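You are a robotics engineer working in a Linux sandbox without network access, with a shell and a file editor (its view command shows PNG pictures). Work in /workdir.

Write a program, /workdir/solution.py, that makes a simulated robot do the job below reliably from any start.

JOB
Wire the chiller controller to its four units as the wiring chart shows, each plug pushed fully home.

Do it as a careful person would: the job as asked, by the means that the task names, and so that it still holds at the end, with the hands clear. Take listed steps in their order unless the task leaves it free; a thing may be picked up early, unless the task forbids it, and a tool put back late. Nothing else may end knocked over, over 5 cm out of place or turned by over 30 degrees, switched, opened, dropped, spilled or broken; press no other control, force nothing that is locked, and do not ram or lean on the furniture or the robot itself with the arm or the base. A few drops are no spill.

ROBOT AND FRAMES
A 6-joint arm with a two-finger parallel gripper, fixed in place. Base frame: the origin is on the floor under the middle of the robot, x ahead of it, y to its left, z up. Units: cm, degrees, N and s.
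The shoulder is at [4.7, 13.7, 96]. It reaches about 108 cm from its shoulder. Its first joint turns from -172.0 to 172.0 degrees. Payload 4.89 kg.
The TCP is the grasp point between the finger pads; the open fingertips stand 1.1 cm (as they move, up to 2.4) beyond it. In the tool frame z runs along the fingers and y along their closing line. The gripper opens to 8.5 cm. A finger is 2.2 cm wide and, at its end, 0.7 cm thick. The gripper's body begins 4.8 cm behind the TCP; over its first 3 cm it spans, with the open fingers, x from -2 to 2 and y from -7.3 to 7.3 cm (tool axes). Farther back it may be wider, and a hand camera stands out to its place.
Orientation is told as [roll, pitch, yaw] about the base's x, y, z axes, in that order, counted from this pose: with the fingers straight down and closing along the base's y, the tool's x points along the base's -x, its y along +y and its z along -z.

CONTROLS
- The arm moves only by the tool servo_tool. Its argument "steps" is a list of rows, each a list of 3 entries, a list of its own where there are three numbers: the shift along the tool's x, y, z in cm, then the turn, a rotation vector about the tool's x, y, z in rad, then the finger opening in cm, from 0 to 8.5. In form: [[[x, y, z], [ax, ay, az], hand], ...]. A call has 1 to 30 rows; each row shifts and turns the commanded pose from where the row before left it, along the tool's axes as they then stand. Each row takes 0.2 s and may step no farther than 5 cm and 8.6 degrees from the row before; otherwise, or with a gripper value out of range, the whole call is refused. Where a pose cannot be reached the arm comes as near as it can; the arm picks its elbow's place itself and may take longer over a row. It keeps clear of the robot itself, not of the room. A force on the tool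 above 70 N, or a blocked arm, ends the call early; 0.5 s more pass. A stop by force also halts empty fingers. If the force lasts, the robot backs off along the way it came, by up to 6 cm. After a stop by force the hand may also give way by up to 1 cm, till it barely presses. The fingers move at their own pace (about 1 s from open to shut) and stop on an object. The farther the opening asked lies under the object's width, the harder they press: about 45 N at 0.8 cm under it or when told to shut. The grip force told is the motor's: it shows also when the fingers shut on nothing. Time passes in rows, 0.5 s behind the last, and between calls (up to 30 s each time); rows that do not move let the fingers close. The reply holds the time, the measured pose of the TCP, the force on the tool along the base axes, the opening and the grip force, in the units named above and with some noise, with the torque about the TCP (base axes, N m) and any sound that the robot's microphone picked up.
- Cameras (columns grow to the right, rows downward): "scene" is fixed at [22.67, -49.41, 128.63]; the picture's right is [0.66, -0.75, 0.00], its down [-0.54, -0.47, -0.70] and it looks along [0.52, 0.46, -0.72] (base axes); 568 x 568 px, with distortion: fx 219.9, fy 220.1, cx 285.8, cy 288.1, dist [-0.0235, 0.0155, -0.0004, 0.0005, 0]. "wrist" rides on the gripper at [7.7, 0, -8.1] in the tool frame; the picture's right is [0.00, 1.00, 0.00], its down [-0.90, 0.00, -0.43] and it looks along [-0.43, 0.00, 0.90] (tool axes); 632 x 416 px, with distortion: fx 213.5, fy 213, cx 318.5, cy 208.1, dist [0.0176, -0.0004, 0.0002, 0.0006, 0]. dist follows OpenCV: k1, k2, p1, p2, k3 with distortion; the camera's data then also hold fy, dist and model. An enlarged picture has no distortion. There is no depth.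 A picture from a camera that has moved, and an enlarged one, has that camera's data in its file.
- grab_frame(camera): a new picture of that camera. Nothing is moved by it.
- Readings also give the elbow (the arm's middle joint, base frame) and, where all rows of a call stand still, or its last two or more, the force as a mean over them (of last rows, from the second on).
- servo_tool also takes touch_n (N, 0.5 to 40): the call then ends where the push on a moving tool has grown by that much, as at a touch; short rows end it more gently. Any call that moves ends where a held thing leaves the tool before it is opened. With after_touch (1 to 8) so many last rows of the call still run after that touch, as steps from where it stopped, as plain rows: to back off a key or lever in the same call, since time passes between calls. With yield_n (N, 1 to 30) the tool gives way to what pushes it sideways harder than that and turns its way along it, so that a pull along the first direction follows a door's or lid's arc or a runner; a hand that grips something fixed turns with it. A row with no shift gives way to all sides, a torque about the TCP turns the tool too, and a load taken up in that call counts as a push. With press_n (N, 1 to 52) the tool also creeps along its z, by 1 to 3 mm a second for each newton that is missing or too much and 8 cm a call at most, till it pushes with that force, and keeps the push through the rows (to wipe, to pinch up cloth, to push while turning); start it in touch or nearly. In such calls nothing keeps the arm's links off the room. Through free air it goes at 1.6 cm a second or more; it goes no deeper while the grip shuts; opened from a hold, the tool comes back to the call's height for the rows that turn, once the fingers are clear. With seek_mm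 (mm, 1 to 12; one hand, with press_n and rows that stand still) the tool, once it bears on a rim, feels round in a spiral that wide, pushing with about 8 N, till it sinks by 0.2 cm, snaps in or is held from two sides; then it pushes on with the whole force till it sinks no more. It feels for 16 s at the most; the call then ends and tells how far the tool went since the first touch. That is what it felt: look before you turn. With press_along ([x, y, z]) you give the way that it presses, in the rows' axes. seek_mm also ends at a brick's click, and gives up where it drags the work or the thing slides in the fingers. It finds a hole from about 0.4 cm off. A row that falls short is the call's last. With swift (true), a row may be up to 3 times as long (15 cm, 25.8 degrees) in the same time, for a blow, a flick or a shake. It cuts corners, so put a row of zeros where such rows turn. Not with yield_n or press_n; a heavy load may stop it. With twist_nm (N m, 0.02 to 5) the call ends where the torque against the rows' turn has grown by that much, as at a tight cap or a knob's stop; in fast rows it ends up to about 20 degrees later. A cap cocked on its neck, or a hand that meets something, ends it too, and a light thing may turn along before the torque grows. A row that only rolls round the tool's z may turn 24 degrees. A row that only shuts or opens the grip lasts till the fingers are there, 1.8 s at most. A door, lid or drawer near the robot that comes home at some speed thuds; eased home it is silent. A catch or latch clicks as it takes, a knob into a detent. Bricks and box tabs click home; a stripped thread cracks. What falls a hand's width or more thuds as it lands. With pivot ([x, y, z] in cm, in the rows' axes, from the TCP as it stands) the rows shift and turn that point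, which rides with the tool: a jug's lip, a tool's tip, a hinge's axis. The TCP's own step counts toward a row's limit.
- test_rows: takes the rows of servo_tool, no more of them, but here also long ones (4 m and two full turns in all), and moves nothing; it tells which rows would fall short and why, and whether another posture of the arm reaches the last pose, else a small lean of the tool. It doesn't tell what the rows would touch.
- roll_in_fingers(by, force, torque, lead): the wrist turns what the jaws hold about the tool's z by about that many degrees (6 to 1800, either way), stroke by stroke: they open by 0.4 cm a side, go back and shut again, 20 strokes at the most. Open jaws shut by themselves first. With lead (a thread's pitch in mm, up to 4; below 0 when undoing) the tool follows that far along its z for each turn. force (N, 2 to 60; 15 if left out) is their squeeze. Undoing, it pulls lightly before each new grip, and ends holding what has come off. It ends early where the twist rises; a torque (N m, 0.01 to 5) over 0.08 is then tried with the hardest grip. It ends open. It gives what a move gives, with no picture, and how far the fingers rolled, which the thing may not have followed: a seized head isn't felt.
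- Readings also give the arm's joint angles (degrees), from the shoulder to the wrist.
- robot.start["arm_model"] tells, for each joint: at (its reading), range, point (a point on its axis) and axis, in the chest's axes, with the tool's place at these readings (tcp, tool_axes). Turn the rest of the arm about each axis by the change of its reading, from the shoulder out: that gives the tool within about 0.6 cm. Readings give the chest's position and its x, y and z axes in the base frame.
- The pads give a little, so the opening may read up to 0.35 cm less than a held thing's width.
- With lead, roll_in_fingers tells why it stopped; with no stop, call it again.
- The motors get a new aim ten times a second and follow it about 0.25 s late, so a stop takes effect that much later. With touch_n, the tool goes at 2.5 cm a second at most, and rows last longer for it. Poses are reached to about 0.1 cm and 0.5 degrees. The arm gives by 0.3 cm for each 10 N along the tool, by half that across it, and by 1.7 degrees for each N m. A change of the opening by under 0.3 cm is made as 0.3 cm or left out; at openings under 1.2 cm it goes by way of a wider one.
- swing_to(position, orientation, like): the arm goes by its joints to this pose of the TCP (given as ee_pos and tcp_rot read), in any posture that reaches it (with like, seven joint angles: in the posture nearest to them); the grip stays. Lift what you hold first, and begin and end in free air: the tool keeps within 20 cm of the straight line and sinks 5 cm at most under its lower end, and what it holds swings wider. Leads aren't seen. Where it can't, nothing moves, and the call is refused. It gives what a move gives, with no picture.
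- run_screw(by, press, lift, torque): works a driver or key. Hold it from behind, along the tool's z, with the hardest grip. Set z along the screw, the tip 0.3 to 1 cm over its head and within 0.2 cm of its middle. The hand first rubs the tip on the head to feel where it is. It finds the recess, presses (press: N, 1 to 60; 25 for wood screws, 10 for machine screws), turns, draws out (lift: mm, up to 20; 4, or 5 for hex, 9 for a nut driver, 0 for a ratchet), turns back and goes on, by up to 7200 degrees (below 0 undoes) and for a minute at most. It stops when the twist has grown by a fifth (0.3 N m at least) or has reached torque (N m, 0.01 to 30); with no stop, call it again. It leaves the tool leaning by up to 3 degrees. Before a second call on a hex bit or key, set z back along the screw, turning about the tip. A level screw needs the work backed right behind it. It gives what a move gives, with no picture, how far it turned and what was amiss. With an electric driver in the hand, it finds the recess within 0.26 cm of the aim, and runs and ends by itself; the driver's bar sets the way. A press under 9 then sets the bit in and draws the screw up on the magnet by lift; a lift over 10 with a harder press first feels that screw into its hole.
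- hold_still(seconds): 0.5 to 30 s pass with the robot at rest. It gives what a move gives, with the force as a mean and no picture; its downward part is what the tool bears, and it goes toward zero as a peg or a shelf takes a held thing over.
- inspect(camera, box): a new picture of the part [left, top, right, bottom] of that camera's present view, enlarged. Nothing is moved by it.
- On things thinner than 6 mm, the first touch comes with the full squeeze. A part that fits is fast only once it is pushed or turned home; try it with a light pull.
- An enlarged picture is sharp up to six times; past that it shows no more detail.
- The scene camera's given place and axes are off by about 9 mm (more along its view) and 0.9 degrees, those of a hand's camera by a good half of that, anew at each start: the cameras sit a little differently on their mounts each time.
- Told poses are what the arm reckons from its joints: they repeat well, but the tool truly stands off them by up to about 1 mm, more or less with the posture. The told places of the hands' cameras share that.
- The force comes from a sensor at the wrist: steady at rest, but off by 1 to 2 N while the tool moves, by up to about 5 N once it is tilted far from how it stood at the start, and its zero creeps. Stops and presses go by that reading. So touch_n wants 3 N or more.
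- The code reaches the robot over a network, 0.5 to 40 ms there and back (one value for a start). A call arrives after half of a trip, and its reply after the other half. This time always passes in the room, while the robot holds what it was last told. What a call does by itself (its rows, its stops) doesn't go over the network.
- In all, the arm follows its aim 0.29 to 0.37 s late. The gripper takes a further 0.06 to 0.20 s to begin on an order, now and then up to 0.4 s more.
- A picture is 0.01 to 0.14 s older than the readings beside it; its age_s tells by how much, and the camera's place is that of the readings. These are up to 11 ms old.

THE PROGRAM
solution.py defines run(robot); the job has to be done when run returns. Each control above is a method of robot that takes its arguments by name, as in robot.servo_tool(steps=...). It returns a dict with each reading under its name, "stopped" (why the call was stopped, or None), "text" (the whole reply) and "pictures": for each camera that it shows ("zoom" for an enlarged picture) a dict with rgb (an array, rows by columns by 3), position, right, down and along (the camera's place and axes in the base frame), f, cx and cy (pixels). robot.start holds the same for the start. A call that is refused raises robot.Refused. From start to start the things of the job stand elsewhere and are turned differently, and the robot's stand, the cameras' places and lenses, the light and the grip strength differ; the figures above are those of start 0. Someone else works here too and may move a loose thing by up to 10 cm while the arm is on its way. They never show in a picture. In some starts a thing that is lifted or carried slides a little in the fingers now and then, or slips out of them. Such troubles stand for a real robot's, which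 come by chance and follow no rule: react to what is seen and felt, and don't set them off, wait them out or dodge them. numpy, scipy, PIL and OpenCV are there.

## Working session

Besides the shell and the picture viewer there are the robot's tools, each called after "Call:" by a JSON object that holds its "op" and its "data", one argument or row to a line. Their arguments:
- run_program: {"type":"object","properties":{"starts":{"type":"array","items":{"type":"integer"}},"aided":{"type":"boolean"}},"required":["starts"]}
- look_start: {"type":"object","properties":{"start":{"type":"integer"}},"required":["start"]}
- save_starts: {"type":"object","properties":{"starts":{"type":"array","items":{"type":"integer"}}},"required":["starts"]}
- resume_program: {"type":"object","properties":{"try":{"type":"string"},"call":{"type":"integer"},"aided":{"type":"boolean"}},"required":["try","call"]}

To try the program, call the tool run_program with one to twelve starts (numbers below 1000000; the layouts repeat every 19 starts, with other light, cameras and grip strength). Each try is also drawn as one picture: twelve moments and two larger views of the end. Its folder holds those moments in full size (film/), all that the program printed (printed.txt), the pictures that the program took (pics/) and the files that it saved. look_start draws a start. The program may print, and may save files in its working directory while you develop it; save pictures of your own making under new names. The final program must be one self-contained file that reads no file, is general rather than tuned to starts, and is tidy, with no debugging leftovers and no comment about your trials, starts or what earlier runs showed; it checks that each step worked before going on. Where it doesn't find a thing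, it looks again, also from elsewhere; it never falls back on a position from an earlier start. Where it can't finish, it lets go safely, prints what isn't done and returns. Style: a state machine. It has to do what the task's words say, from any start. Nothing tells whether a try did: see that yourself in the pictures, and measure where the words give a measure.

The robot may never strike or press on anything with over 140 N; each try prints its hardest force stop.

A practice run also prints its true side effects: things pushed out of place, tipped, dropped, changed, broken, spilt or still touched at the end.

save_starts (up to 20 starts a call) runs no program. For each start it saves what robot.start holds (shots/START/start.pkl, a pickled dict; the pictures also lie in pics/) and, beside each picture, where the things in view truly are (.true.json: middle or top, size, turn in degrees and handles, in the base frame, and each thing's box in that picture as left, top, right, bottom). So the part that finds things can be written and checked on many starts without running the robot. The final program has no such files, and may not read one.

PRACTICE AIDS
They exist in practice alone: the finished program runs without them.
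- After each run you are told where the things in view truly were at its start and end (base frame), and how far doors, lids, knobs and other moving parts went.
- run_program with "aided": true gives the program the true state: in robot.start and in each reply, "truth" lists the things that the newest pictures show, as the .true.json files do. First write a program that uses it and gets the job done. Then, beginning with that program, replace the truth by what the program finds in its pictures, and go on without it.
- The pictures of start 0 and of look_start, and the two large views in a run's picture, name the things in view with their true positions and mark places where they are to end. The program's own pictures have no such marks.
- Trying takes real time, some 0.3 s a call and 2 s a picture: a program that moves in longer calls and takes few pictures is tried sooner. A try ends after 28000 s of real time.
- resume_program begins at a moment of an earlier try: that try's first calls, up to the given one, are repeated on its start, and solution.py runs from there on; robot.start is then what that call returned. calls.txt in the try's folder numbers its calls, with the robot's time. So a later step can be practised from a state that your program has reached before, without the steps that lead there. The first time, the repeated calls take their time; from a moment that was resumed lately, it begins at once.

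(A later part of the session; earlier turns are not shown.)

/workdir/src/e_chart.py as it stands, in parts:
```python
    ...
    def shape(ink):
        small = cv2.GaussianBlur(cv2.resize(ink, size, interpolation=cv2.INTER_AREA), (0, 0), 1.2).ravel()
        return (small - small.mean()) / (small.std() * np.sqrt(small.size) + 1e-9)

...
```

Call:
{"op": "run_program", "data": {
  "starts": [5000,5001,5002,5003,5004,5005,5006,5007,5008,5009]
}}

```text
start 5000: the program ran to its end; ended at 1119 s after 459 calls; force stops 0; side effects: none; picture: runs/024_start5000/film.png
truly, at the start (base frame, cm): red lead middle [38.2, -45.8, 74.3]; red plug middle [51.3, -46.6, 74.8], turned -107.0 degrees; red plug middle [49.5, -52.3, 74.8], turned -107.0 degrees; blue lead middle [66.0, -21.4, 74.6]; blue plug middle [74.5, -31.8, 74.9], turned -149.0 degrees; blue plug middle [68.7, -33.8, 74.8], turned -150.0 degrees; yellow lead middle [74.8, -7.8, 74.3]; yellow plug middle [87.3, -11.6, 74.8], turned -120.0 degrees; yellow plug middle [84.3, -16.8, 74.8], turned -120.0 degrees; green lead middle [68.9, -19.7, 74.4]; green plug middle [81.5, -22.9, 74.8], turned -122.0 degrees; green plug middle [78.9, -28.0, 74.8], turned -118.0 degrees
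truly, at the end (base frame, cm): red lead middle [73.8, -24.8, 75.7]; red plug middle [90.5, -24.0, 77.0], turned -135.0 degrees; red plug middle [73.1, -41.4, 77.0], turned -135.0 degrees; blue lead middle [82.4, -18.1, 76.1]; blue plug middle [79.3, -35.2, 77.0], turned -136.0 degrees; blue plug middle [99.0, -15.5, 77.0], turned 73.0 degrees; yellow lead middle [66.0, -33.4, 75.8]; yellow plug middle [65.0, -49.5, 77.0], turned 57.0 degrees; yellow plug middle [82.4, -32.1, 77.0], turned -134.0 degrees; green lead middle [59.0, -42.4, 77.9]; green plug middle [76.2, -38.3, 77.0], turned -135.0 degrees; wiring chart middle [95.4, -52.8, 87.3], turned -138.0 degrees

start 5001: the program ran to its end; ended at 1025 s after 441 calls; force stops 0; side effects: none; picture: runs/024_start5001/film.png
truly, at the start (base frame, cm): red lead middle [42.6, -27.2, 74.3]; red plug middle [49.0, -38.7, 74.8], turned -164.0 degrees; red plug middle [43.2, -40.3, 74.8], turned -164.0 degrees; blue lead middle [54.5, -24.2, 74.3]; blue plug middle [66.7, -29.0, 74.8], turned -125.0 degrees; blue plug middle [63.3, -33.9, 74.8], turned -125.0 degrees; yellow lead middle [65.0, -0.2, 74.3]; yellow plug middle [77.6, -3.6, 74.8], turned -118.0 degrees; yellow plug middle [74.8, -8.9, 74.8], turned -118.0 degrees; green lead middle [69.2, -11.4, 74.3]; green plug middle [79.9, -19.6, 74.8], turned -149.0 degrees; green plug middle [74.7, -22.7, 74.8], turned -149.0 degrees
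truly, at the end (base frame, cm): red lead middle [68.5, -19.4, 75.3]; red plug middle [66.0, -34.3, 77.0], turned -136.0 degrees; red plug middle [83.4, -17.0, 77.0], turned -135.0 degrees; blue lead middle [74.5, -10.9, 75.4]; blue plug middle [91.9, -8.5, 77.0], turned -134.0 degrees; blue plug middle [72.2, -28.1, 77.0], turned -136.0 degrees; yellow lead middle [58.7, -25.8, 75.3]; yellow plug middle [75.3, -25.0, 77.0], turned -134.0 degrees; yellow plug middle [58.0, -42.4, 77.0], turned -135.0 degrees; green lead middle [52.2, -34.4, 76.2]; green plug middle [69.1, -31.3, 77.0], turned -134.0 degrees; wiring chart middle [87.0, -46.9, 87.3], turned -143.0 degrees; cracked impeller middle [126.3, -3.3, 75.4], turned -135.0 degrees; scrap tray middle [116.0, 19.0, 75.5], turned -135.0 degrees

start 5002: the program ran to its end; ended at 1036 s after 441 calls; force stops 0; side effects: none; picture: runs/024_start5002/film.png
truly, at the start (base frame, cm): red lead middle [29.2, -44.0, 74.3]; red plug middle [38.7, -53.1, 74.8], turned -147.0 degrees; red plug middle [33.6, -56.3, 74.8], turned -147.0 degrees; blue lead middle [36.0, -34.6, 74.3]; blue plug middle [48.8, -37.3, 74.8], turned -115.0 degrees; blue plug middle [46.3, -42.7, 74.8], turned -115.0 degrees; yellow lead middle [64.3, -17.8, 74.3]; yellow plug middle [77.4, -18.5, 74.8], turned -106.0 degrees; yellow plug middle [75.7, -24.3, 74.8], turned -106.0 degrees; green lead middle [52.4, -20.5, 74.3]; green plug middle [64.3, -25.8, 74.8], turned -127.0 degrees; green plug middle [60.7, -30.6, 74.8], turned -127.0 degrees
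truly, at the end (base frame, cm): red lead middle [57.0, -28.5, 76.1]; red plug middle [55.4, -45.0, 77.0], turned -135.0 degrees; red plug middle [72.8, -27.6, 77.0], turned 27.0 degrees; blue lead middle [64.5, -21.6, 76.2]; blue plug middle [61.6, -38.7, 77.0], turned -136.0 degrees; blue plug middle [81.3, -19.1, 77.0], turned -3.0 degrees; yellow lead middle [48.2, -36.4, 75.3]; yellow plug middle [64.7, -35.6, 77.0], turned -135.0 degrees; yellow plug middle [47.3, -53.0, 77.0], turned -135.0 degrees; green lead middle [41.4, -44.1, 75.5]; green plug middle [58.5, -41.9, 77.0], turned -135.0 degrees; cracked impeller middle [115.7, -13.9, 75.4], turned -135.0 degrees; scrap tray middle [105.4, 8.4, 75.5], turned -135.0 degrees

start 5003: the program ran to its end; ended at 1058 s after 445 calls; force stops 0; side effects: none; picture: runs/024_start5003/film.png
truly, at the start (base frame, cm): red lead middle [33.7, -53.1, 74.3]; red plug middle [43.0, -62.4, 74.8], turned -148.0 degrees; red plug middle [37.9, -65.5, 74.8], turned -148.0 degrees; blue lead middle [46.3, -44.6, 74.3]; blue plug middle [57.3, -51.7, 74.8], turned -136.0 degrees; blue plug middle [53.0, -55.9, 74.8], turned -136.0 degrees; yellow lead middle [64.2, -22.1, 74.5]; yellow plug middle [77.1, -23.7, 74.8], turned -111.0 degrees; yellow plug middle [75.3, -29.4, 74.9], turned -113.0 degrees; green lead middle [69.4, -25.0, 74.3]; green plug middle [74.4, -37.1, 74.8], turned -172.0 degrees; green plug middle [68.4, -37.9, 74.8], turned -170.0 degrees
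truly, at the end (base frame, cm): red lead middle [65.5, -35.5, 76.0]; red plug middle [62.5, -52.0, 77.0], turned -136.0 degrees; red plug middle [79.9, -34.6, 77.0], turned -39.0 degrees; blue lead middle [70.4, -29.1, 76.8]; blue plug middle [88.3, -26.2, 77.0], turned -134.0 degrees; blue plug middle [68.7, -45.8, 77.0], turned -135.0 degrees; yellow lead middle [57.0, -45.1, 76.1]; yellow plug middle [54.4, -60.1, 77.0], turned -135.0 degrees; yellow plug middle [71.8, -42.7, 77.0], turned 45.0 degrees; green lead middle [48.5, -51.9, 76.1]; green plug middle [45.9, -68.6, 77.0], turned 152.0 degrees; green plug middle [65.6, -48.9, 77.0], turned -134.0 degrees; wiring chart middle [81.1, -71.2, 87.3], turned -135.0 degrees

start 5004: the program ran to its end; ended at 1037 s after 443 calls; force stops 0; side effects: none; picture: runs/024_start5004/film.png
truly, at the start (base frame, cm): red lead middle [34.6, -38.0, 74.3]; red plug middle [46.0, -44.5, 74.8], turned -133.0 degrees; red plug middle [41.9, -48.9, 74.8], turned -133.0 degrees; blue lead middle [55.9, -24.5, 74.4]; blue plug middle [64.2, -34.2, 74.8], turned -159.0 degrees; blue plug middle [58.6, -36.3, 74.8], turned -159.0 degrees; yellow lead middle [75.9, 0.1, 74.3]; yellow plug middle [88.0, -4.9, 74.8], turned -126.0 degrees; yellow plug middle [84.5, -9.8, 74.8], turned -126.0 degrees; green lead middle [49.0, -18.2, 74.3]; green plug middle [61.8, -20.6, 74.8], turned -114.0 degrees; green plug middle [59.4, -26.1, 74.8], turned -114.0 degrees
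truly, at the end (base frame, cm): red lead middle [63.2, -21.4, 75.3]; red plug middle [79.8, -20.5, 77.0], turned -134.0 degrees; red plug middle [62.5, -37.9, 77.0], turned -135.0 degrees; blue lead middle [71.0, -14.5, 75.2]; blue plug middle [88.4, -12.0, 77.0], turned -135.0 degrees; blue plug middle [68.7, -31.6, 77.0], turned -136.0 degrees; yellow lead middle [55.4, -29.6, 76.1]; yellow plug middle [54.4, -45.9, 77.0], turned 45.0 degrees; yellow plug middle [71.8, -28.6, 77.0], turned 72.0 degrees; green lead middle [48.5, -37.7, 76.1]; green plug middle [45.9, -54.4, 77.0], turned -112.0 degrees; green plug middle [65.6, -34.8, 77.0], turned -135.0 degrees; wiring chart middle [84.8, -51.2, 87.3], turned -139.0 degrees

start 5005: the program ran to its end; ended at 1135 s after 468 calls; force stops 0; side effects: none; picture: runs/024_start5005/film.png
truly, at the start (base frame, cm): red lead middle [31.7, -44.6, 74.3]; red plug middle [43.6, -50.2, 74.8], turned -129.0 degrees; red plug middle [39.8, -54.9, 74.8], turned -129.0 degrees; blue lead middle [53.5, -29.9, 74.3]; blue plug middle [63.4, -38.4, 74.8], turned -144.0 degrees; blue plug middle [58.6, -42.0, 74.8], turned -144.0 degrees; yellow lead middle [68.7, -11.7, 74.3]; yellow plug middle [77.6, -21.3, 74.8], turned -150.0 degrees; yellow plug middle [72.4, -24.3, 74.8], turned -150.0 degrees; green lead middle [64.4, -30.0, 74.3]; green plug middle [75.6, -36.6, 74.8], turned -134.0 degrees; green plug middle [71.4, -41.0, 74.8], turned -134.0 degrees
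truly, at the end (base frame, cm): red lead middle [66.8, -31.8, 75.6]; red plug middle [66.0, -48.5, 76.9], turned -136.0 degrees; blue lead middle [74.6, -25.0, 75.9]; blue plug middle [72.2, -42.3, 77.0], turned 141.0 degrees; yellow lead middle [58.9, -42.1, 76.0]; yellow plug middle [57.9, -56.6, 77.0], turned 151.0 degrees; yellow plug middle [75.3, -39.2, 77.0], turned -135.0 degrees; green lead middle [52.6, -47.1, 76.8]; green plug middle [69.1, -45.4, 77.0], turned -135.0 degrees; green plug middle [49.5, -65.0, 77.0], turned -135.0 degrees; wiring chart middle [85.0, -65.0, 87.3], turned -141.0 degrees

start 5006: the program ran to its end; ended at 1120 s after 468 calls; force stops 0; side effects: none; picture: runs/024_start5006/film.png
truly, at the start (base frame, cm): red lead middle [30.5, -47.0, 74.3]; red plug middle [42.9, -51.4, 74.8], turned -123.0 degrees; red plug middle [39.6, -56.5, 74.8], turned -123.0 degrees; blue lead middle [48.7, -23.3, 74.3]; blue plug middle [58.8, -31.6, 74.8], turned -143.0 degrees; blue plug middle [54.0, -35.2, 74.8], turned -143.0 degrees; yellow lead middle [79.8, -13.1, 74.3]; yellow plug middle [85.9, -24.7, 74.8], turned -166.0 degrees; yellow plug middle [80.1, -26.2, 74.8], turned -166.0 degrees; green lead middle [69.3, -20.9, 74.3]; green plug middle [76.5, -31.8, 74.8], turned -160.0 degrees; green plug middle [70.9, -33.8, 74.8], turned -160.0 degrees
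truly, at the end (base frame, cm): red lead middle [63.3, -28.3, 75.2]; red plug middle [79.8, -27.6, 77.0], turned -134.0 degrees; red plug middle [62.5, -44.9, 77.0], turned -136.0 degrees; blue lead middle [71.0, -21.5, 75.5]; blue plug middle [88.4, -19.1, 77.0], turned -135.0 degrees; blue plug middle [68.7, -38.7, 77.0], turned -136.0 degrees; yellow lead middle [55.3, -36.3, 75.8]; yellow plug middle [71.8, -35.6, 77.0], turned -135.0 degrees; yellow plug middle [54.4, -53.0, 77.0], turned -135.0 degrees; green lead middle [48.8, -44.9, 75.9]; green plug middle [65.6, -41.8, 77.0], turned 45.0 degrees; green plug middle [45.9, -61.5, 77.0], turned -49.0 degrees; cracked impeller middle [122.8, -13.8, 75.4], turned -135.0 degrees; wiring chart middle [82.0, -58.6, 87.3], turned -140.0 degrees; scrap tray middle [112.5, 8.4, 75.5], turned -135.0 degrees

start 5007: the program ran to its end; ended at 997 s after 439 calls; force stops 0; side effects: none; picture: runs/024_start5007/film.png
truly, at the start (base frame, cm): red lead middle [45.0, -34.0, 74.3]; red plug middle [53.8, -43.7, 74.8], turned -150.0 degrees; red plug middle [48.6, -46.6, 74.8], turned -152.0 degrees; blue lead middle [50.7, -27.7, 74.4]; blue plug middle [64.1, -29.1, 74.8], turned -109.0 degrees; blue plug middle [61.4, -34.4, 74.8], turned -106.0 degrees; yellow lead middle [63.3, 1.8, 74.3]; yellow plug middle [72.5, -7.4, 74.8], turned -148.0 degrees; yellow plug middle [67.4, -10.6, 74.8], turned -148.0 degrees; green lead middle [66.0, -12.9, 74.3]; green plug middle [77.0, -20.8, 74.8], turned -163.0 degrees; green plug middle [71.3, -22.5, 74.8], turned -163.0 degrees
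truly, at the end (base frame, cm): red lead middle [63.3, -21.3, 75.2]; red plug middle [79.9, -20.5, 77.0], turned -135.0 degrees; red plug middle [62.5, -37.9, 77.0], turned -135.0 degrees; blue lead middle [71.0, -14.4, 75.4]; blue plug middle [88.4, -12.0, 77.0], turned -135.0 degrees; blue plug middle [68.7, -31.6, 77.0], turned -136.0 degrees; yellow lead middle [55.4, -30.2, 76.2]; yellow plug middle [54.4, -45.9, 77.0], turned -116.0 degrees; yellow plug middle [71.8, -28.6, 77.0], turned -134.0 degrees; green lead middle [49.3, -37.8, 77.0]; green plug middle [45.9, -54.4, 77.0], turned 45.0 degrees; green plug middle [65.6, -34.8, 77.0], turned -135.0 degrees; wiring chart middle [86.1, -46.5, 87.3], turned -134.0 degrees; cracked impeller middle [122.8, -6.8, 75.4], turned -135.0 degrees; scrap tray middle [112.5, 15.5, 75.5], turned -135.0 degrees

start 5008: the program ran to its end; ended at 1229 s after 504 calls; force stops 0; side effects: none; picture: runs/024_start5008/film.png
truly, at the start (base frame, cm): red lead middle [41.2, -31.4, 74.3]; red plug middle [52.5, -38.1, 74.8], turned -134.0 degrees; red plug middle [48.3, -42.4, 74.8], turned -134.0 degrees; blue lead middle [56.5, -11.2, 74.3]; blue plug middle [63.8, -22.1, 74.8], turned -160.0 degrees; blue plug middle [58.2, -24.2, 74.8], turned -160.0 degrees; yellow lead middle [68.6, 3.6, 74.3]; yellow plug middle [80.7, -1.5, 74.8], turned -126.0 degrees; yellow plug middle [77.2, -6.3, 74.8], turned -126.0 degrees; green lead middle [66.1, -6.4, 74.3]; green plug middle [74.9, -16.1, 74.8], turned -151.0 degrees; green plug middle [69.7, -19.0, 74.8], turned -151.0 degrees
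truly, at the end (base frame, cm): red lead middle [64.1, -14.4, 75.8]; red plug middle [62.5, -30.8, 77.0], turned -135.0 degrees; red plug middle [79.9, -13.4, 77.0], turned 11.0 degrees; blue lead middle [71.5, -7.6, 76.1]; blue plug middle [68.7, -24.6, 77.0], turned -136.0 degrees; blue plug middle [88.4, -5.0, 77.0], turned 45.0 degrees; yellow lead middle [55.3, -22.1, 75.7]; yellow plug middle [71.8, -21.5, 77.0], turned -135.0 degrees; yellow plug middle [54.4, -38.9, 77.0], turned -136.0 degrees; green lead middle [48.4, -30.1, 75.5]; green plug middle [65.6, -27.7, 77.0], turned -134.0 degrees; green plug middle [45.9, -47.4, 77.0], turned -135.0 degrees

start 5009: the program ran to its end; ended at 1362 s after 525 calls; force stops 0; side effects: none; picture: runs/024_start5009/film.png
truly, at the start (base frame, cm): red lead middle [34.8, -34.9, 74.3]; red plug middle [47.9, -34.0, 74.8], turned -99.0 degrees; red plug middle [47.0, -39.9, 74.8], turned -99.0 degrees; blue lead middle [55.9, -16.1, 74.3]; blue plug middle [64.0, -26.4, 74.8], turned -155.0 degrees; blue plug middle [58.5, -28.9, 74.8], turned -155.0 degrees; yellow lead middle [72.7, 4.0, 74.3]; yellow plug middle [81.6, -5.7, 74.8], turned -151.0 degrees; yellow plug middle [76.4, -8.6, 74.8], turned -151.0 degrees; green lead middle [68.6, -11.5, 74.3]; green plug middle [78.1, -20.5, 74.8], turned -147.0 degrees; green plug middle [73.0, -23.8, 74.8], turned -147.0 degrees
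truly, at the end (base frame, cm): red lead middle [66.8, -17.8, 75.1]; red plug middle [83.4, -17.0, 77.0], turned -135.0 degrees; red plug middle [66.0, -34.3, 77.0], turned -135.0 degrees; blue lead middle [74.7, -10.8, 76.0]; blue plug middle [72.3, -28.1, 77.0], turned 121.0 degrees; blue plug middle [91.9, -8.5, 77.0], turned 45.0 degrees; yellow lead middle [60.5, -27.3, 76.7]; yellow plug middle [58.0, -42.4, 77.0], turned -135.0 degrees; yellow plug middle [75.3, -25.0, 77.0], turned 34.0 degrees; green lead middle [52.0, -34.2, 76.0]; green plug middle [49.5, -50.9, 77.0], turned 16.0 degrees; green plug middle [69.1, -31.2, 77.0], turned -134.0 degrees; wiring chart middle [90.1, -45.5, 87.3], turned -142.0 degrees
```

```bash
cd /workdir && cat runs/024_*/printed.txt | wc -c; ls runs/024_start5000 ; ls runs/024_start5000/pics | head -30; ls runs/024_start5000/pics | tail -8
cat > dev/ends.py <<'EOF'
import sys,glob,cv2,numpy as np
rows=[]
for r in sorted(glob.glob('runs/'+sys.argv[1])):
    f=sorted(glob.glob(r+'/pics/*zoom*.png'),key=lambda p:int(p.split('/')[-1].split('_')[0]))[-8:]
    ims=[]
    for p in f:
        im=cv2.imread(p); h,w=im.shape[:2]
        ims.append(cv2.resize(im[h//2-int(.36*h):h//2+int(.36*h),w//2-int(.40*h):w//2+int(.40*h)],(180,162),interpolation=cv2.INTER_AREA))
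    row=np.hstack(ims); cv2.putText(row,r[-4:],(2,14),0,.5,(0,0,0),2); rows.append(row)
cv2.imwrite('/tmp/ends.png',np.vstack(rows))
EOF
python3 dev/ends.py '024_*'
```

```text
0
calls.txt
film
film.png
pics
printed.txt
solution.py
000_scene.json
000_scene.png
000_wrist.json
000_wrist.png
002_wrist.json
002_wrist.png
004_zoom.json
004_zoom.png
007_zoom.json
007_zoom.png
009_zoom.json
009_zoom.png
011_zoom.json
011_zoom.png
014_zoom.json
014_zoom.png
016_zoom.json
016_zoom.png
018_zoom.json
018_zoom.png
021_zoom.json
021_zoom.png
023_zoom.json
023_zoom.png
026_zoom.json
026_zoom.png
028_zoom.json
028_zoom.png
030_zoom.json
030_zoom.png
504_zoom.json
504_zoom.png
506_zoom.json
506_zoom.png
508_zoom.json
508_zoom.png
510_zoom.json
510_zoom.png
```

View /tmp/ends.png

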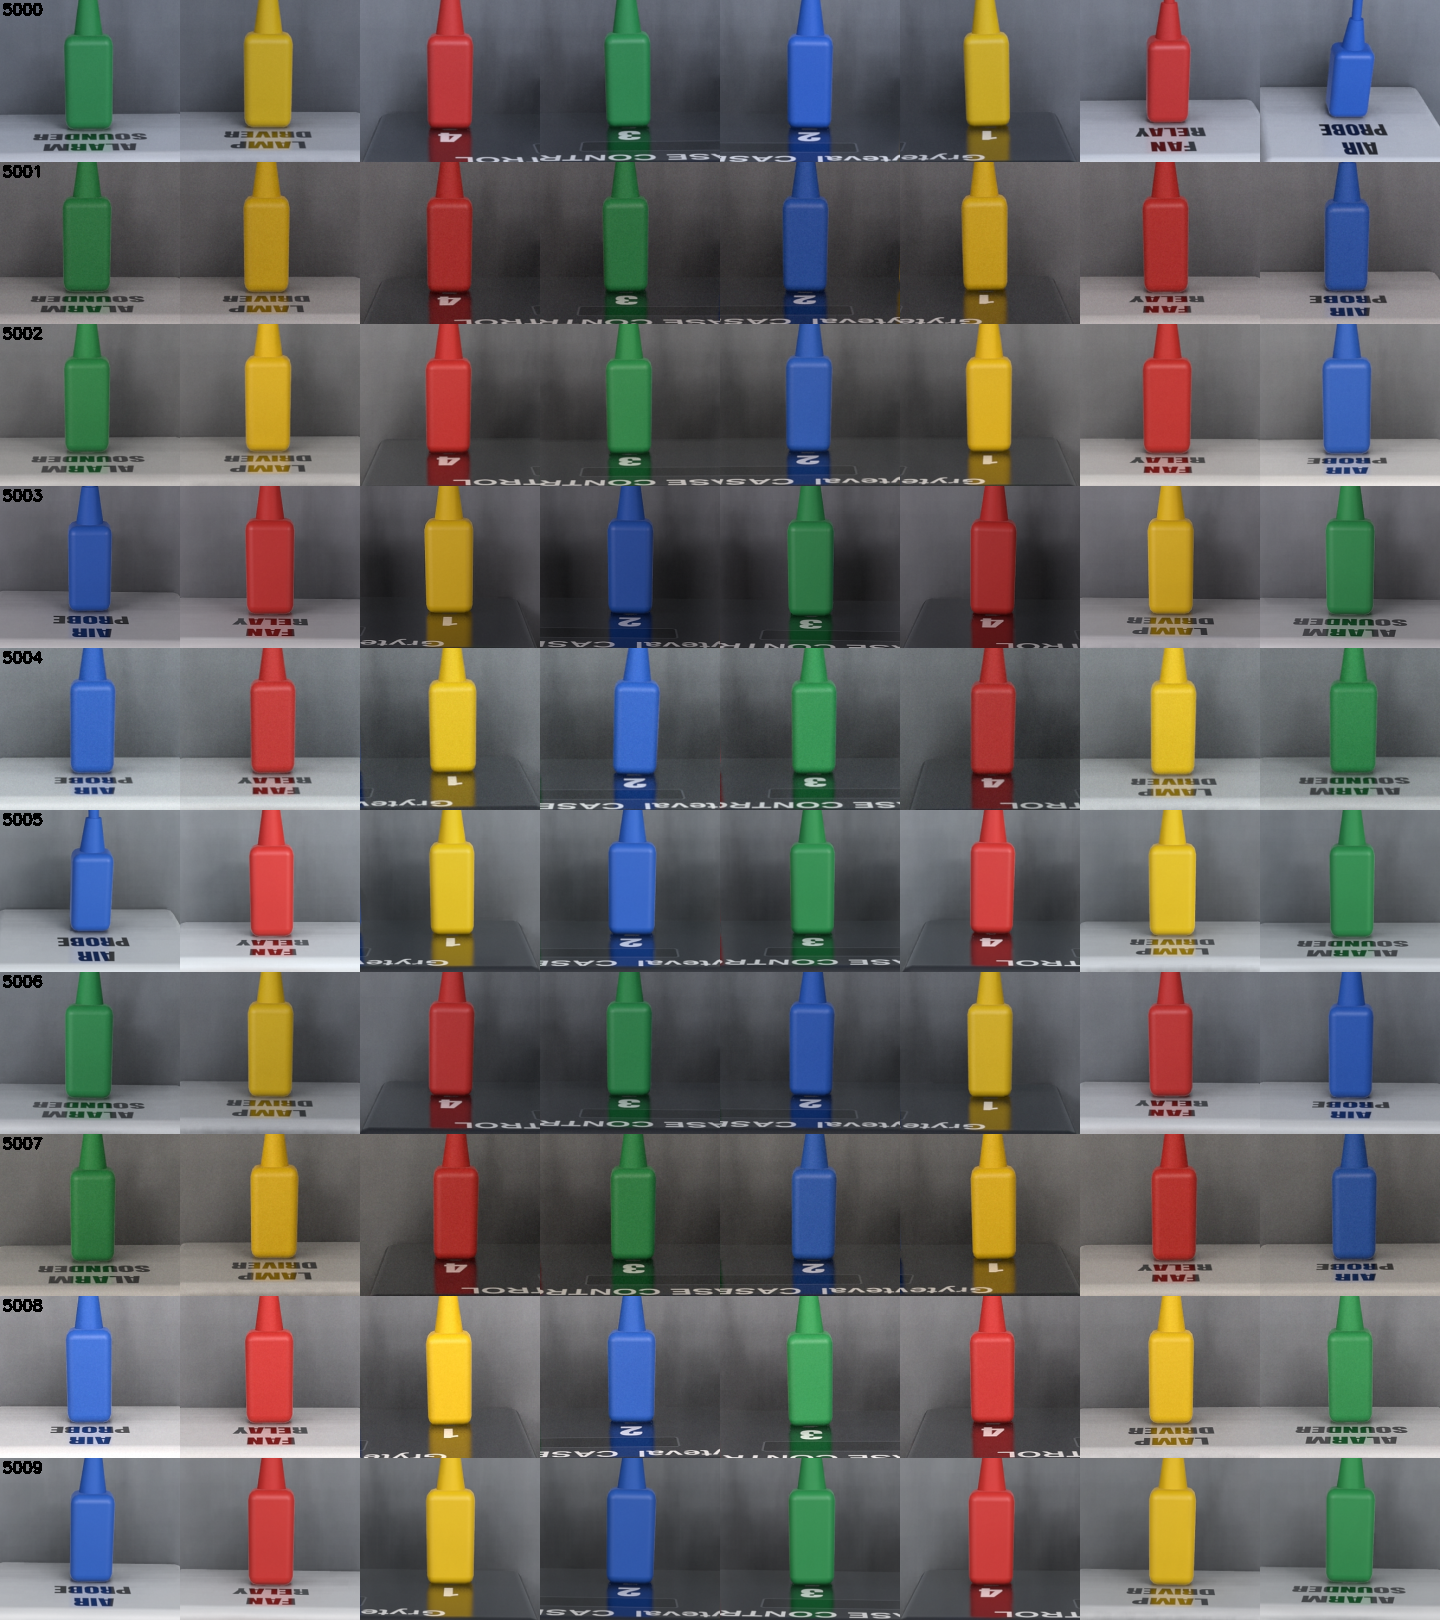

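Call:
{"op": "run_program", "data": {
  "starts": [5010,5011,5012,5013,5014,5015,5016,5017,5018,731942]
}}

```text
start 5010: the program ran to its end; ended at 1234 s after 519 calls; force stops 0; side effects: none; picture: runs/025_start5010/film.png
truly, at the start (base frame, cm): red lead middle [53.5, -32.6, 74.3]; red plug middle [62.3, -42.3, 74.8], turned -151.0 degrees; red plug middle [57.0, -45.2, 74.8], turned -151.0 degrees; blue lead middle [61.1, -21.4, 74.3]; blue plug middle [73.6, -25.3, 74.8], turned -121.0 degrees; blue plug middle [70.6, -30.5, 74.8], turned -121.0 degrees; yellow lead middle [77.1, -1.4, 74.4]; yellow plug middle [88.0, -6.9, 74.8], turned -128.0 degrees; yellow plug middle [85.8, -12.0, 74.8], turned -132.0 degrees; green lead middle [73.0, -3.3, 74.4]; green plug middle [80.2, -14.6, 74.8], turned -168.0 degrees; green plug middle [74.1, -16.0, 74.8], turned -152.0 degrees
truly, at the end (base frame, cm): red lead middle [75.4, -19.8, 75.5]; red plug middle [73.1, -34.3, 77.0], turned -135.0 degrees; red plug middle [90.5, -17.0, 77.0], turned -134.0 degrees; blue lead middle [81.7, -10.9, 75.4]; blue plug middle [99.0, -8.5, 77.0], turned -135.0 degrees; blue plug middle [79.3, -28.1, 77.0], turned -136.0 degrees; yellow lead middle [66.2, -27.6, 75.7]; yellow plug middle [65.0, -42.4, 77.0], turned 166.0 degrees; yellow plug middle [82.4, -25.0, 77.0], turned -134.0 degrees; green lead middle [60.7, -36.6, 77.4]; green plug middle [76.2, -31.2, 77.0], turned -134.0 degrees; wiring chart middle [97.0, -44.6, 87.3], turned -128.0 degrees

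start 5011: the program ran to its end; ended at 1073 s after 461 calls; force stops 0; side effects: none; picture: runs/025_start5011/film.png
truly, at the start (base frame, cm): red lead middle [39.4, -39.5, 74.3]; red plug middle [46.5, -50.5, 74.8], turned -161.0 degrees; red plug middle [40.8, -52.5, 74.8], turned -161.0 degrees; blue lead middle [56.5, -26.3, 74.3]; blue plug middle [62.6, -37.8, 74.8], turned -165.0 degrees; blue plug middle [56.8, -39.4, 74.8], turned -165.0 degrees; yellow lead middle [65.9, -18.9, 74.6]; yellow plug middle [78.2, -19.6, 74.8], turned -106.0 degrees; yellow plug middle [78.1, -25.1, 74.8], turned -114.0 degrees; green lead middle [64.4, -22.1, 74.6]; green plug middle [74.2, -30.7, 74.8], turned -150.0 degrees; green plug middle [69.1, -34.2, 74.8], turned -139.0 degrees
truly, at the end (base frame, cm): red lead middle [64.1, -28.4, 76.0]; red plug middle [62.5, -44.9, 77.0], turned -136.0 degrees; red plug middle [79.9, -27.6, 77.0], turned -2.0 degrees; blue lead middle [71.1, -21.6, 75.5]; blue plug middle [88.4, -19.1, 77.0], turned -135.0 degrees; blue plug middle [68.7, -38.7, 77.0], turned -145.0 degrees; yellow lead middle [55.2, -36.4, 75.2]; yellow plug middle [71.8, -35.6, 77.0], turned -135.0 degrees; yellow plug middle [54.4, -53.0, 77.0], turned -135.0 degrees; green lead middle [48.5, -44.1, 75.4]; green plug middle [65.6, -41.8, 77.0], turned -135.0 degrees; green plug middle [45.9, -61.5, 77.0], turned -135.0 degrees; cracked impeller middle [122.8, -13.8, 75.4], turned -135.0 degrees; wiring chart middle [82.2, -60.4, 87.3], turned -130.0 degrees; scrap tray middle [112.5, 8.4, 75.5], turned -135.0 degrees

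start 5012: the program ran to its end; ended at 1487 s after 571 calls; force stops 0; side effects: none; picture: runs/025_start5012/film.png
truly, at the start (base frame, cm): red lead middle [38.3, -43.3, 74.3]; red plug middle [45.4, -54.3, 74.8], turned -161.0 degrees; red plug middle [39.7, -56.3, 74.8], turned -161.0 degrees; blue lead middle [44.0, -35.2, 74.4]; blue plug middle [55.1, -41.7, 74.9], turned -135.0 degrees; blue plug middle [51.2, -46.3, 74.8], turned -134.0 degrees; yellow lead middle [71.9, -5.2, 74.3]; yellow plug middle [79.5, -15.8, 74.8], turned -157.0 degrees; yellow plug middle [74.0, -18.1, 74.8], turned -157.0 degrees; green lead middle [52.4, -32.3, 74.5]; green plug middle [65.3, -35.4, 74.8], turned -116.0 degrees; green plug middle [62.2, -40.5, 74.8], turned -118.0 degrees
truly, at the end (base frame, cm): red lead middle [59.8, -31.8, 75.1]; red plug middle [76.3, -31.1, 77.0], turned -135.0 degrees; red plug middle [58.9, -48.5, 76.9], turned -135.0 degrees; blue lead middle [67.6, -24.9, 75.3]; blue plug middle [84.8, -22.6, 77.0], turned -135.0 degrees; blue plug middle [65.2, -42.2, 77.0], turned -135.0 degrees; yellow lead middle [51.7, -39.9, 75.3]; yellow plug middle [68.3, -39.2, 77.0], turned -135.0 degrees; yellow plug middle [50.9, -56.5, 77.0], turned -135.0 degrees; green lead middle [44.8, -47.8, 75.8]; green plug middle [42.4, -65.0, 77.0], turned 45.0 degrees; green plug middle [62.1, -45.4, 77.0], turned 45.0 degrees; wiring chart middle [81.6, -59.5, 87.3], turned -132.0 degrees

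start 5013: the program ran to its end; ended at 1021 s after 440 calls; force stops 0; side effects: none; picture: runs/025_start5013/film.png
truly, at the start (base frame, cm): red lead middle [36.5, -42.3, 74.3]; red plug middle [49.6, -43.5, 74.8], turned -109.0 degrees; red plug middle [47.7, -49.2, 74.8], turned -109.0 degrees; blue lead middle [51.0, -21.7, 74.3]; blue plug middle [64.1, -21.8, 74.8], turned -104.0 degrees; blue plug middle [62.7, -27.6, 74.8], turned -104.0 degrees; yellow lead middle [77.8, 4.0, 74.3]; yellow plug middle [84.6, -7.1, 74.8], turned -162.0 degrees; yellow plug middle [78.9, -9.0, 74.8], turned -162.0 degrees; green lead middle [70.6, -5.1, 74.3]; green plug middle [77.0, -16.5, 74.8], turned -164.0 degrees; green plug middle [71.2, -18.1, 74.8], turned -164.0 degrees
truly, at the end (base frame, cm): red lead middle [68.4, -19.4, 75.4]; red plug middle [66.0, -34.3, 77.0], turned -136.0 degrees; red plug middle [83.4, -17.0, 77.0], turned -135.0 degrees; blue lead middle [75.2, -11.0, 76.3]; blue plug middle [72.2, -28.1, 77.0], turned -136.0 degrees; blue plug middle [91.9, -8.5, 77.0], turned -14.0 degrees; yellow lead middle [58.8, -25.8, 75.3]; yellow plug middle [75.3, -25.0, 77.0], turned -135.0 degrees; green lead middle [52.0, -34.3, 76.2]; green plug middle [69.1, -31.3, 77.0], turned -134.0 degrees; wiring chart middle [94.3, -41.5, 87.3], turned -131.0 degrees; cracked impeller middle [126.3, -3.3, 75.4], turned -135.0 degrees; scrap tray middle [116.0, 19.0, 75.5], turned -135.0 degrees

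start 5014: the program ran to its end; ended at 1039 s after 441 calls; force stops 0; side effects: none; picture: runs/025_start5014/film.png
truly, at the start (base frame, cm): red lead middle [35.3, -36.7, 74.3]; red plug middle [42.4, -47.7, 74.8], turned -161.0 degrees; red plug middle [36.7, -49.7, 74.8], turned -161.0 degrees; blue lead middle [42.1, -24.3, 74.3]; blue plug middle [54.7, -27.8, 74.8], turned -119.0 degrees; blue plug middle [51.8, -33.1, 74.8], turned -119.0 degrees; yellow lead middle [60.8, -1.7, 74.3]; yellow plug middle [72.7, -7.0, 74.8], turned -127.0 degrees; yellow plug middle [69.0, -11.8, 74.8], turned -127.0 degrees; green lead middle [60.1, -18.4, 74.3]; green plug middle [73.0, -19.9, 74.8], turned -110.0 degrees; green plug middle [71.0, -25.5, 74.8], turned -110.0 degrees
truly, at the end (base frame, cm): red lead middle [60.7, -25.1, 76.2]; red plug middle [59.0, -41.4, 77.0], turned -135.0 degrees; red plug middle [76.3, -24.0, 77.0], turned 1.0 degrees; blue lead middle [67.5, -17.9, 75.4]; blue plug middle [84.8, -15.5, 77.0], turned -135.0 degrees; blue plug middle [65.2, -35.2, 77.0], turned -135.0 degrees; yellow lead middle [52.0, -33.7, 76.2]; yellow plug middle [50.9, -49.5, 77.0], turned 77.0 degrees; yellow plug middle [68.3, -32.1, 77.0], turned -135.0 degrees; green lead middle [46.8, -42.5, 76.1]; green plug middle [42.4, -58.0, 77.0], turned -135.0 degrees; green plug middle [62.0, -38.3, 77.0], turned 45.0 degrees; cracked impeller middle [119.2, -10.3, 75.4], turned -135.0 degrees; scrap tray middle [109.0, 12.0, 75.5], turned -135.0 degrees

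start 5015: the program ran to its end; ended at 1010 s after 441 calls; force stops 0; side effects: none; picture: runs/025_start5015/film.png
truly, at the start (base frame, cm): red lead middle [43.0, -39.3, 74.3]; red plug middle [56.1, -39.2, 74.8], turned -103.0 degrees; red plug middle [54.8, -45.0, 74.8], turned -103.0 degrees; blue lead middle [64.6, -13.8, 74.3]; blue plug middle [72.5, -24.2, 74.8], turned -156.0 degrees; blue plug middle [67.0, -26.6, 74.8], turned -156.0 degrees; yellow lead middle [81.7, -3.3, 74.3]; yellow plug middle [93.3, -11.0, 74.8], turned -129.0 degrees; yellow plug middle [87.6, -14.0, 74.8], turned -131.0 degrees; green lead middle [74.1, -7.7, 74.3]; green plug middle [83.2, -16.9, 74.8], turned -144.0 degrees; green plug middle [78.4, -20.2, 74.8], turned -150.0 degrees
truly, at the end (base frame, cm): red lead middle [73.9, -17.6, 75.5]; red plug middle [90.5, -17.0, 77.0], turned -135.0 degrees; red plug middle [73.1, -34.3, 77.0], turned -136.0 degrees; blue lead middle [81.6, -10.9, 75.4]; blue plug middle [99.0, -8.5, 77.0], turned -135.0 degrees; blue plug middle [79.3, -28.1, 77.0], turned -135.0 degrees; yellow lead middle [66.1, -28.0, 76.0]; yellow plug middle [65.0, -42.4, 77.0], turned 176.0 degrees; yellow plug middle [82.4, -25.0, 77.0], turned -134.0 degrees; green lead middle [59.6, -32.9, 76.8]; green plug middle [76.2, -31.2, 77.0], turned -135.0 degrees; green plug middle [56.5, -50.9, 77.0], turned -135.0 degrees; wiring chart middle [95.4, -47.3, 87.3], turned -131.0 degrees

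start 5016: the program ran to its end; ended at 1268 s after 515 calls; force stops 0; side effects: none; picture: runs/025_start5016/film.png
truly, at the start (base frame, cm): red lead middle [27.8, -38.6, 74.3]; red plug middle [40.5, -42.1, 74.8], turned -119.0 degrees; red plug middle [37.6, -47.4, 74.8], turned -119.0 degrees; blue lead middle [41.8, -26.9, 74.3]; blue plug middle [54.0, -31.5, 74.8], turned -124.0 degrees; blue plug middle [50.7, -36.5, 74.8], turned -124.0 degrees; yellow lead middle [65.1, -4.3, 74.3]; yellow plug middle [73.7, -14.1, 74.8], turned -152.0 degrees; yellow plug middle [68.4, -17.0, 74.8], turned -152.0 degrees; green lead middle [54.2, -14.8, 74.3]; green plug middle [63.9, -23.6, 74.8], turned -145.0 degrees; green plug middle [58.9, -27.0, 74.8], turned -145.0 degrees
truly, at the end (base frame, cm): red lead middle [55.7, -21.8, 75.9]; red plug middle [72.8, -20.5, 77.0], turned -134.0 degrees; red plug middle [55.4, -37.8, 77.0], turned -136.0 degrees; blue lead middle [63.9, -14.5, 75.5]; blue plug middle [81.3, -12.0, 77.0], turned -135.0 degrees; blue plug middle [61.6, -31.6, 77.0], turned -135.0 degrees; yellow lead middle [48.2, -30.0, 75.9]; yellow plug middle [47.4, -45.9, 77.0], turned 79.0 degrees; yellow plug middle [64.7, -28.6, 77.0], turned -134.0 degrees; green lead middle [41.6, -36.9, 75.8]; green plug middle [58.5, -34.8, 77.0], turned -135.0 degrees; green plug middle [38.9, -54.4, 77.0], turned -135.0 degrees; wiring chart middle [78.3, -48.7, 87.3], turned -132.0 degrees; cracked impeller middle [115.7, -6.8, 75.4], turned -135.0 degrees; scrap tray middle [105.4, 15.5, 75.5], turned -135.0 degrees

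start 5017: the program ran to its end; ended at 1040 s after 444 calls; force stops 0; side effects: none; picture: runs/025_start5017/film.png
truly, at the start (base frame, cm): red lead middle [48.7, -38.1, 74.3]; red plug middle [54.1, -50.1, 74.8], turned -169.0 degrees; blue lead middle [58.6, -27.6, 74.5]; blue plug middle [66.5, -38.1, 74.8], turned -157.0 degrees; blue plug middle [60.9, -40.4, 74.8], turned -151.0 degrees; yellow lead middle [72.6, -20.1, 74.3]; yellow plug middle [85.7, -20.8, 74.8], turned -106.0 degrees; yellow plug middle [84.0, -26.6, 74.8], turned -106.0 degrees; green lead middle [58.8, -25.4, 74.5]; green plug middle [71.9, -24.9, 74.8], turned -101.0 degrees; green plug middle [70.7, -30.6, 74.9], turned -100.0 degrees
truly, at the end (base frame, cm): red lead middle [70.3, -21.3, 75.3]; red plug middle [86.9, -20.5, 77.0], turned -135.0 degrees; red plug middle [69.6, -37.9, 77.0], turned -136.0 degrees; blue lead middle [78.6, -14.5, 76.1]; blue plug middle [75.8, -31.7, 77.0], turned -135.0 degrees; blue plug middle [95.4, -12.0, 77.0], turned 7.0 degrees; yellow lead middle [61.7, -30.2, 75.2]; yellow plug middle [78.9, -28.6, 77.0], turned -134.0 degrees; yellow plug middle [61.5, -45.9, 77.0], turned -135.0 degrees; green lead middle [57.2, -38.9, 76.0]; green plug middle [72.6, -34.8, 77.0], turned -134.0 degrees; cracked impeller middle [129.9, -6.8, 75.4], turned -135.0 degrees

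start 5018: the program ran to its end; ended at 1027 s after 440 calls; force stops 0; side effects: none; picture: runs/025_start5018/film.png
truly, at the start (base frame, cm): red lead middle [40.7, -28.9, 74.3]; red plug middle [45.1, -41.3, 74.8], turned -173.0 degrees; red plug middle [39.1, -41.9, 74.8], turned -174.0 degrees; blue lead middle [44.1, -42.2, 74.3]; blue plug middle [57.3, -42.3, 74.8], turned -105.0 degrees; blue plug middle [55.7, -48.1, 74.8], turned -105.0 degrees; yellow lead middle [66.9, -12.3, 74.3]; yellow plug middle [79.9, -12.8, 74.8], turned -105.0 degrees; yellow plug middle [78.3, -18.6, 74.8], turned -105.0 degrees; green lead middle [58.7, -28.1, 74.3]; green plug middle [68.6, -36.7, 74.8], turned -144.0 degrees; green plug middle [63.7, -40.1, 74.8], turned -144.0 degrees
truly, at the end (base frame, cm): red lead middle [65.2, -28.5, 76.2]; red plug middle [62.5, -45.0, 77.0], turned -135.0 degrees; red plug middle [79.9, -27.6, 77.0], turned 12.0 degrees; blue lead middle [70.3, -22.2, 77.1]; blue plug middle [88.4, -19.1, 77.0], turned -135.0 degrees; blue plug middle [68.7, -38.7, 77.0], turned -135.0 degrees; yellow lead middle [55.4, -37.3, 76.3]; yellow plug middle [54.4, -53.0, 77.0], turned 145.0 degrees; yellow plug middle [71.8, -35.6, 77.0], turned -134.0 degrees; green lead middle [50.2, -46.1, 75.4]; green plug middle [45.9, -61.5, 77.0], turned -135.0 degrees; green plug middle [65.5, -41.9, 77.0], turned -134.0 degrees; cracked impeller middle [122.8, -13.9, 75.4], turned -135.0 degrees; wiring chart middle [81.6, -61.1, 87.3], turned -128.0 degrees; scrap tray middle [112.5, 8.4, 75.5], turned -135.0 degrees

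start 731942: the program ran to its end; ended at 1078 s after 449 calls; force stops 0; side effects: none; picture: runs/025_start731942/film.png
truly, at the start (base frame, cm): red lead middle [29.2, -44.0, 74.3]; red plug middle [38.7, -53.1, 74.8], turned -147.0 degrees; red plug middle [33.6, -56.3, 74.8], turned -147.0 degrees; blue lead middle [36.0, -34.6, 74.3]; blue plug middle [48.8, -37.3, 74.8], turned -115.0 degrees; blue plug middle [46.3, -42.7, 74.8], turned -115.0 degrees; yellow lead middle [64.3, -17.8, 74.3]; yellow plug middle [77.4, -18.5, 74.8], turned -106.0 degrees; yellow plug middle [75.7, -24.3, 74.8], turned -106.0 degrees; green lead middle [52.4, -20.5, 74.3]; green plug middle [64.3, -25.8, 74.8], turned -127.0 degrees; green plug middle [60.7, -30.5, 74.8], turned -127.0 degrees
truly, at the end (base frame, cm): red lead middle [57.0, -28.5, 76.1]; red plug middle [55.4, -44.9, 77.0], turned -136.0 degrees; red plug middle [72.8, -27.6, 77.0], turned 13.0 degrees; blue lead middle [64.0, -21.5, 75.4]; blue plug middle [81.3, -19.1, 77.0], turned -135.0 degrees; blue plug middle [61.6, -38.7, 77.0], turned -135.0 degrees; yellow lead middle [48.2, -36.4, 75.3]; yellow plug middle [64.7, -35.6, 77.0], turned -134.0 degrees; yellow plug middle [47.4, -53.0, 77.0], turned -135.0 degrees; green lead middle [41.4, -44.8, 76.1]; green plug middle [38.9, -61.5, 77.0], turned -67.0 degrees; green plug middle [58.5, -41.9, 77.0], turned -134.0 degrees; cracked impeller middle [115.7, -13.8, 75.4], turned -135.0 degrees; scrap tray middle [105.4, 8.4, 75.5], turned -135.0 degrees
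```

```bash
cd /workdir && cat runs/02[45]_*/printed.txt | wc -c; rm -f /tmp/ends.png /tmp/charts.png; python3 dev/ends.py '025_*'; python3 - <<'EOF'
import glob,cv2,numpy as np
ims=[]
for r in sorted(glob.glob('runs/02[45]_*')):
    f=sorted(glob.glob(r+'/pics/*zoom*.png'),key=lambda p:int(p.split('/')[-1].split('_')[0]))
    im=cv2.rotate(cv2.resize(cv2.imread(f[21]),(380,250),interpolation=cv2.INTER_AREA),cv2.ROTATE_180); cv2.putText(im,r.split('start')[1],(2,14),0,.5,(0,0,255),2); ims.append(im)
cv2.imwrite('/tmp/charts.png',np.vstack([np.hstack(ims[i:i+4]) for i in range(0,20,4)]))
EOF
head -c 1500 runs/024_start5008/calls.txt
```

```text
0
1 2.2 s servo_tool
2 2.2 s grab_frame
3 4.3 s servo_tool
4 4.3 s inspect
5 6.1 s servo_tool
6 6.1 s inspect
7 8.4 s servo_tool
8 8.4 s inspect
9 10.7 s servo_tool
10 10.7 s inspect
11 12.9 s servo_tool
12 12.9 s inspect
13 15.2 s servo_tool
14 15.2 s inspect
15 16.8 s servo_tool
16 16.9 s inspect
17 19.5 s servo_tool
18 19.5 s inspect
19 21.9 s servo_tool
20 21.9 s inspect
21 25.6 s servo_tool
22 25.6 s inspect
23 27.4 s servo_tool
24 27.4 s inspect
25 29.3 s servo_tool
26 29.3 s inspect
27 31.8 s servo_tool
28 31.8 s inspect
29 33.6 s servo_tool
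30 33.6 s inspect
31 35.5 s servo_tool
32 35.5 s inspect
33 38.1 s servo_tool
34 38.1 s inspect
35 40.0 s servo_tool
36 40.0 s inspect
37 41.9 s servo_tool
38 41.9 s inspect
39 44.3 s servo_tool
40 44.3 s inspect
41 46.2 s servo_tool
42 46.2 s inspect
43 48.0 s servo_tool
44 48.0 s inspect
45 52.0 s servo_tool
46 52.0 s inspect
47 54.0 s servo_tool
48 56.6 s servo_tool
49 56.7 s inspect
50 58.5 s servo_tool
51 58.5 s inspect
52 60.8 s servo_tool
53 60.8 s inspect
54 62.6 s servo_tool
55 62.6 s inspect
56 65.7 s servo_tool
57 65.7 s inspect
58 67.8 s servo_tool
59 67.8 s inspect
60 70.1 s servo_tool
61 71.9 s servo_tool
62 72.0 s inspect
63 73.8 s servo_tool
64 76.4 s servo_tool
65 78.2 s servo_tool
66 89.6 s servo_tool
67 100.6 s servo_tool
68 112.2 s servo_tool
69 123.5 s servo_tool
70 134.6 s servo_tool
71 142.6 s servo_tool
72 144.6 s servo_tool
73 146.2 s servo_tool
74 153.3 s servo_tool
75 156.0 s servo_tool
76 156.0 s inspect
7
```

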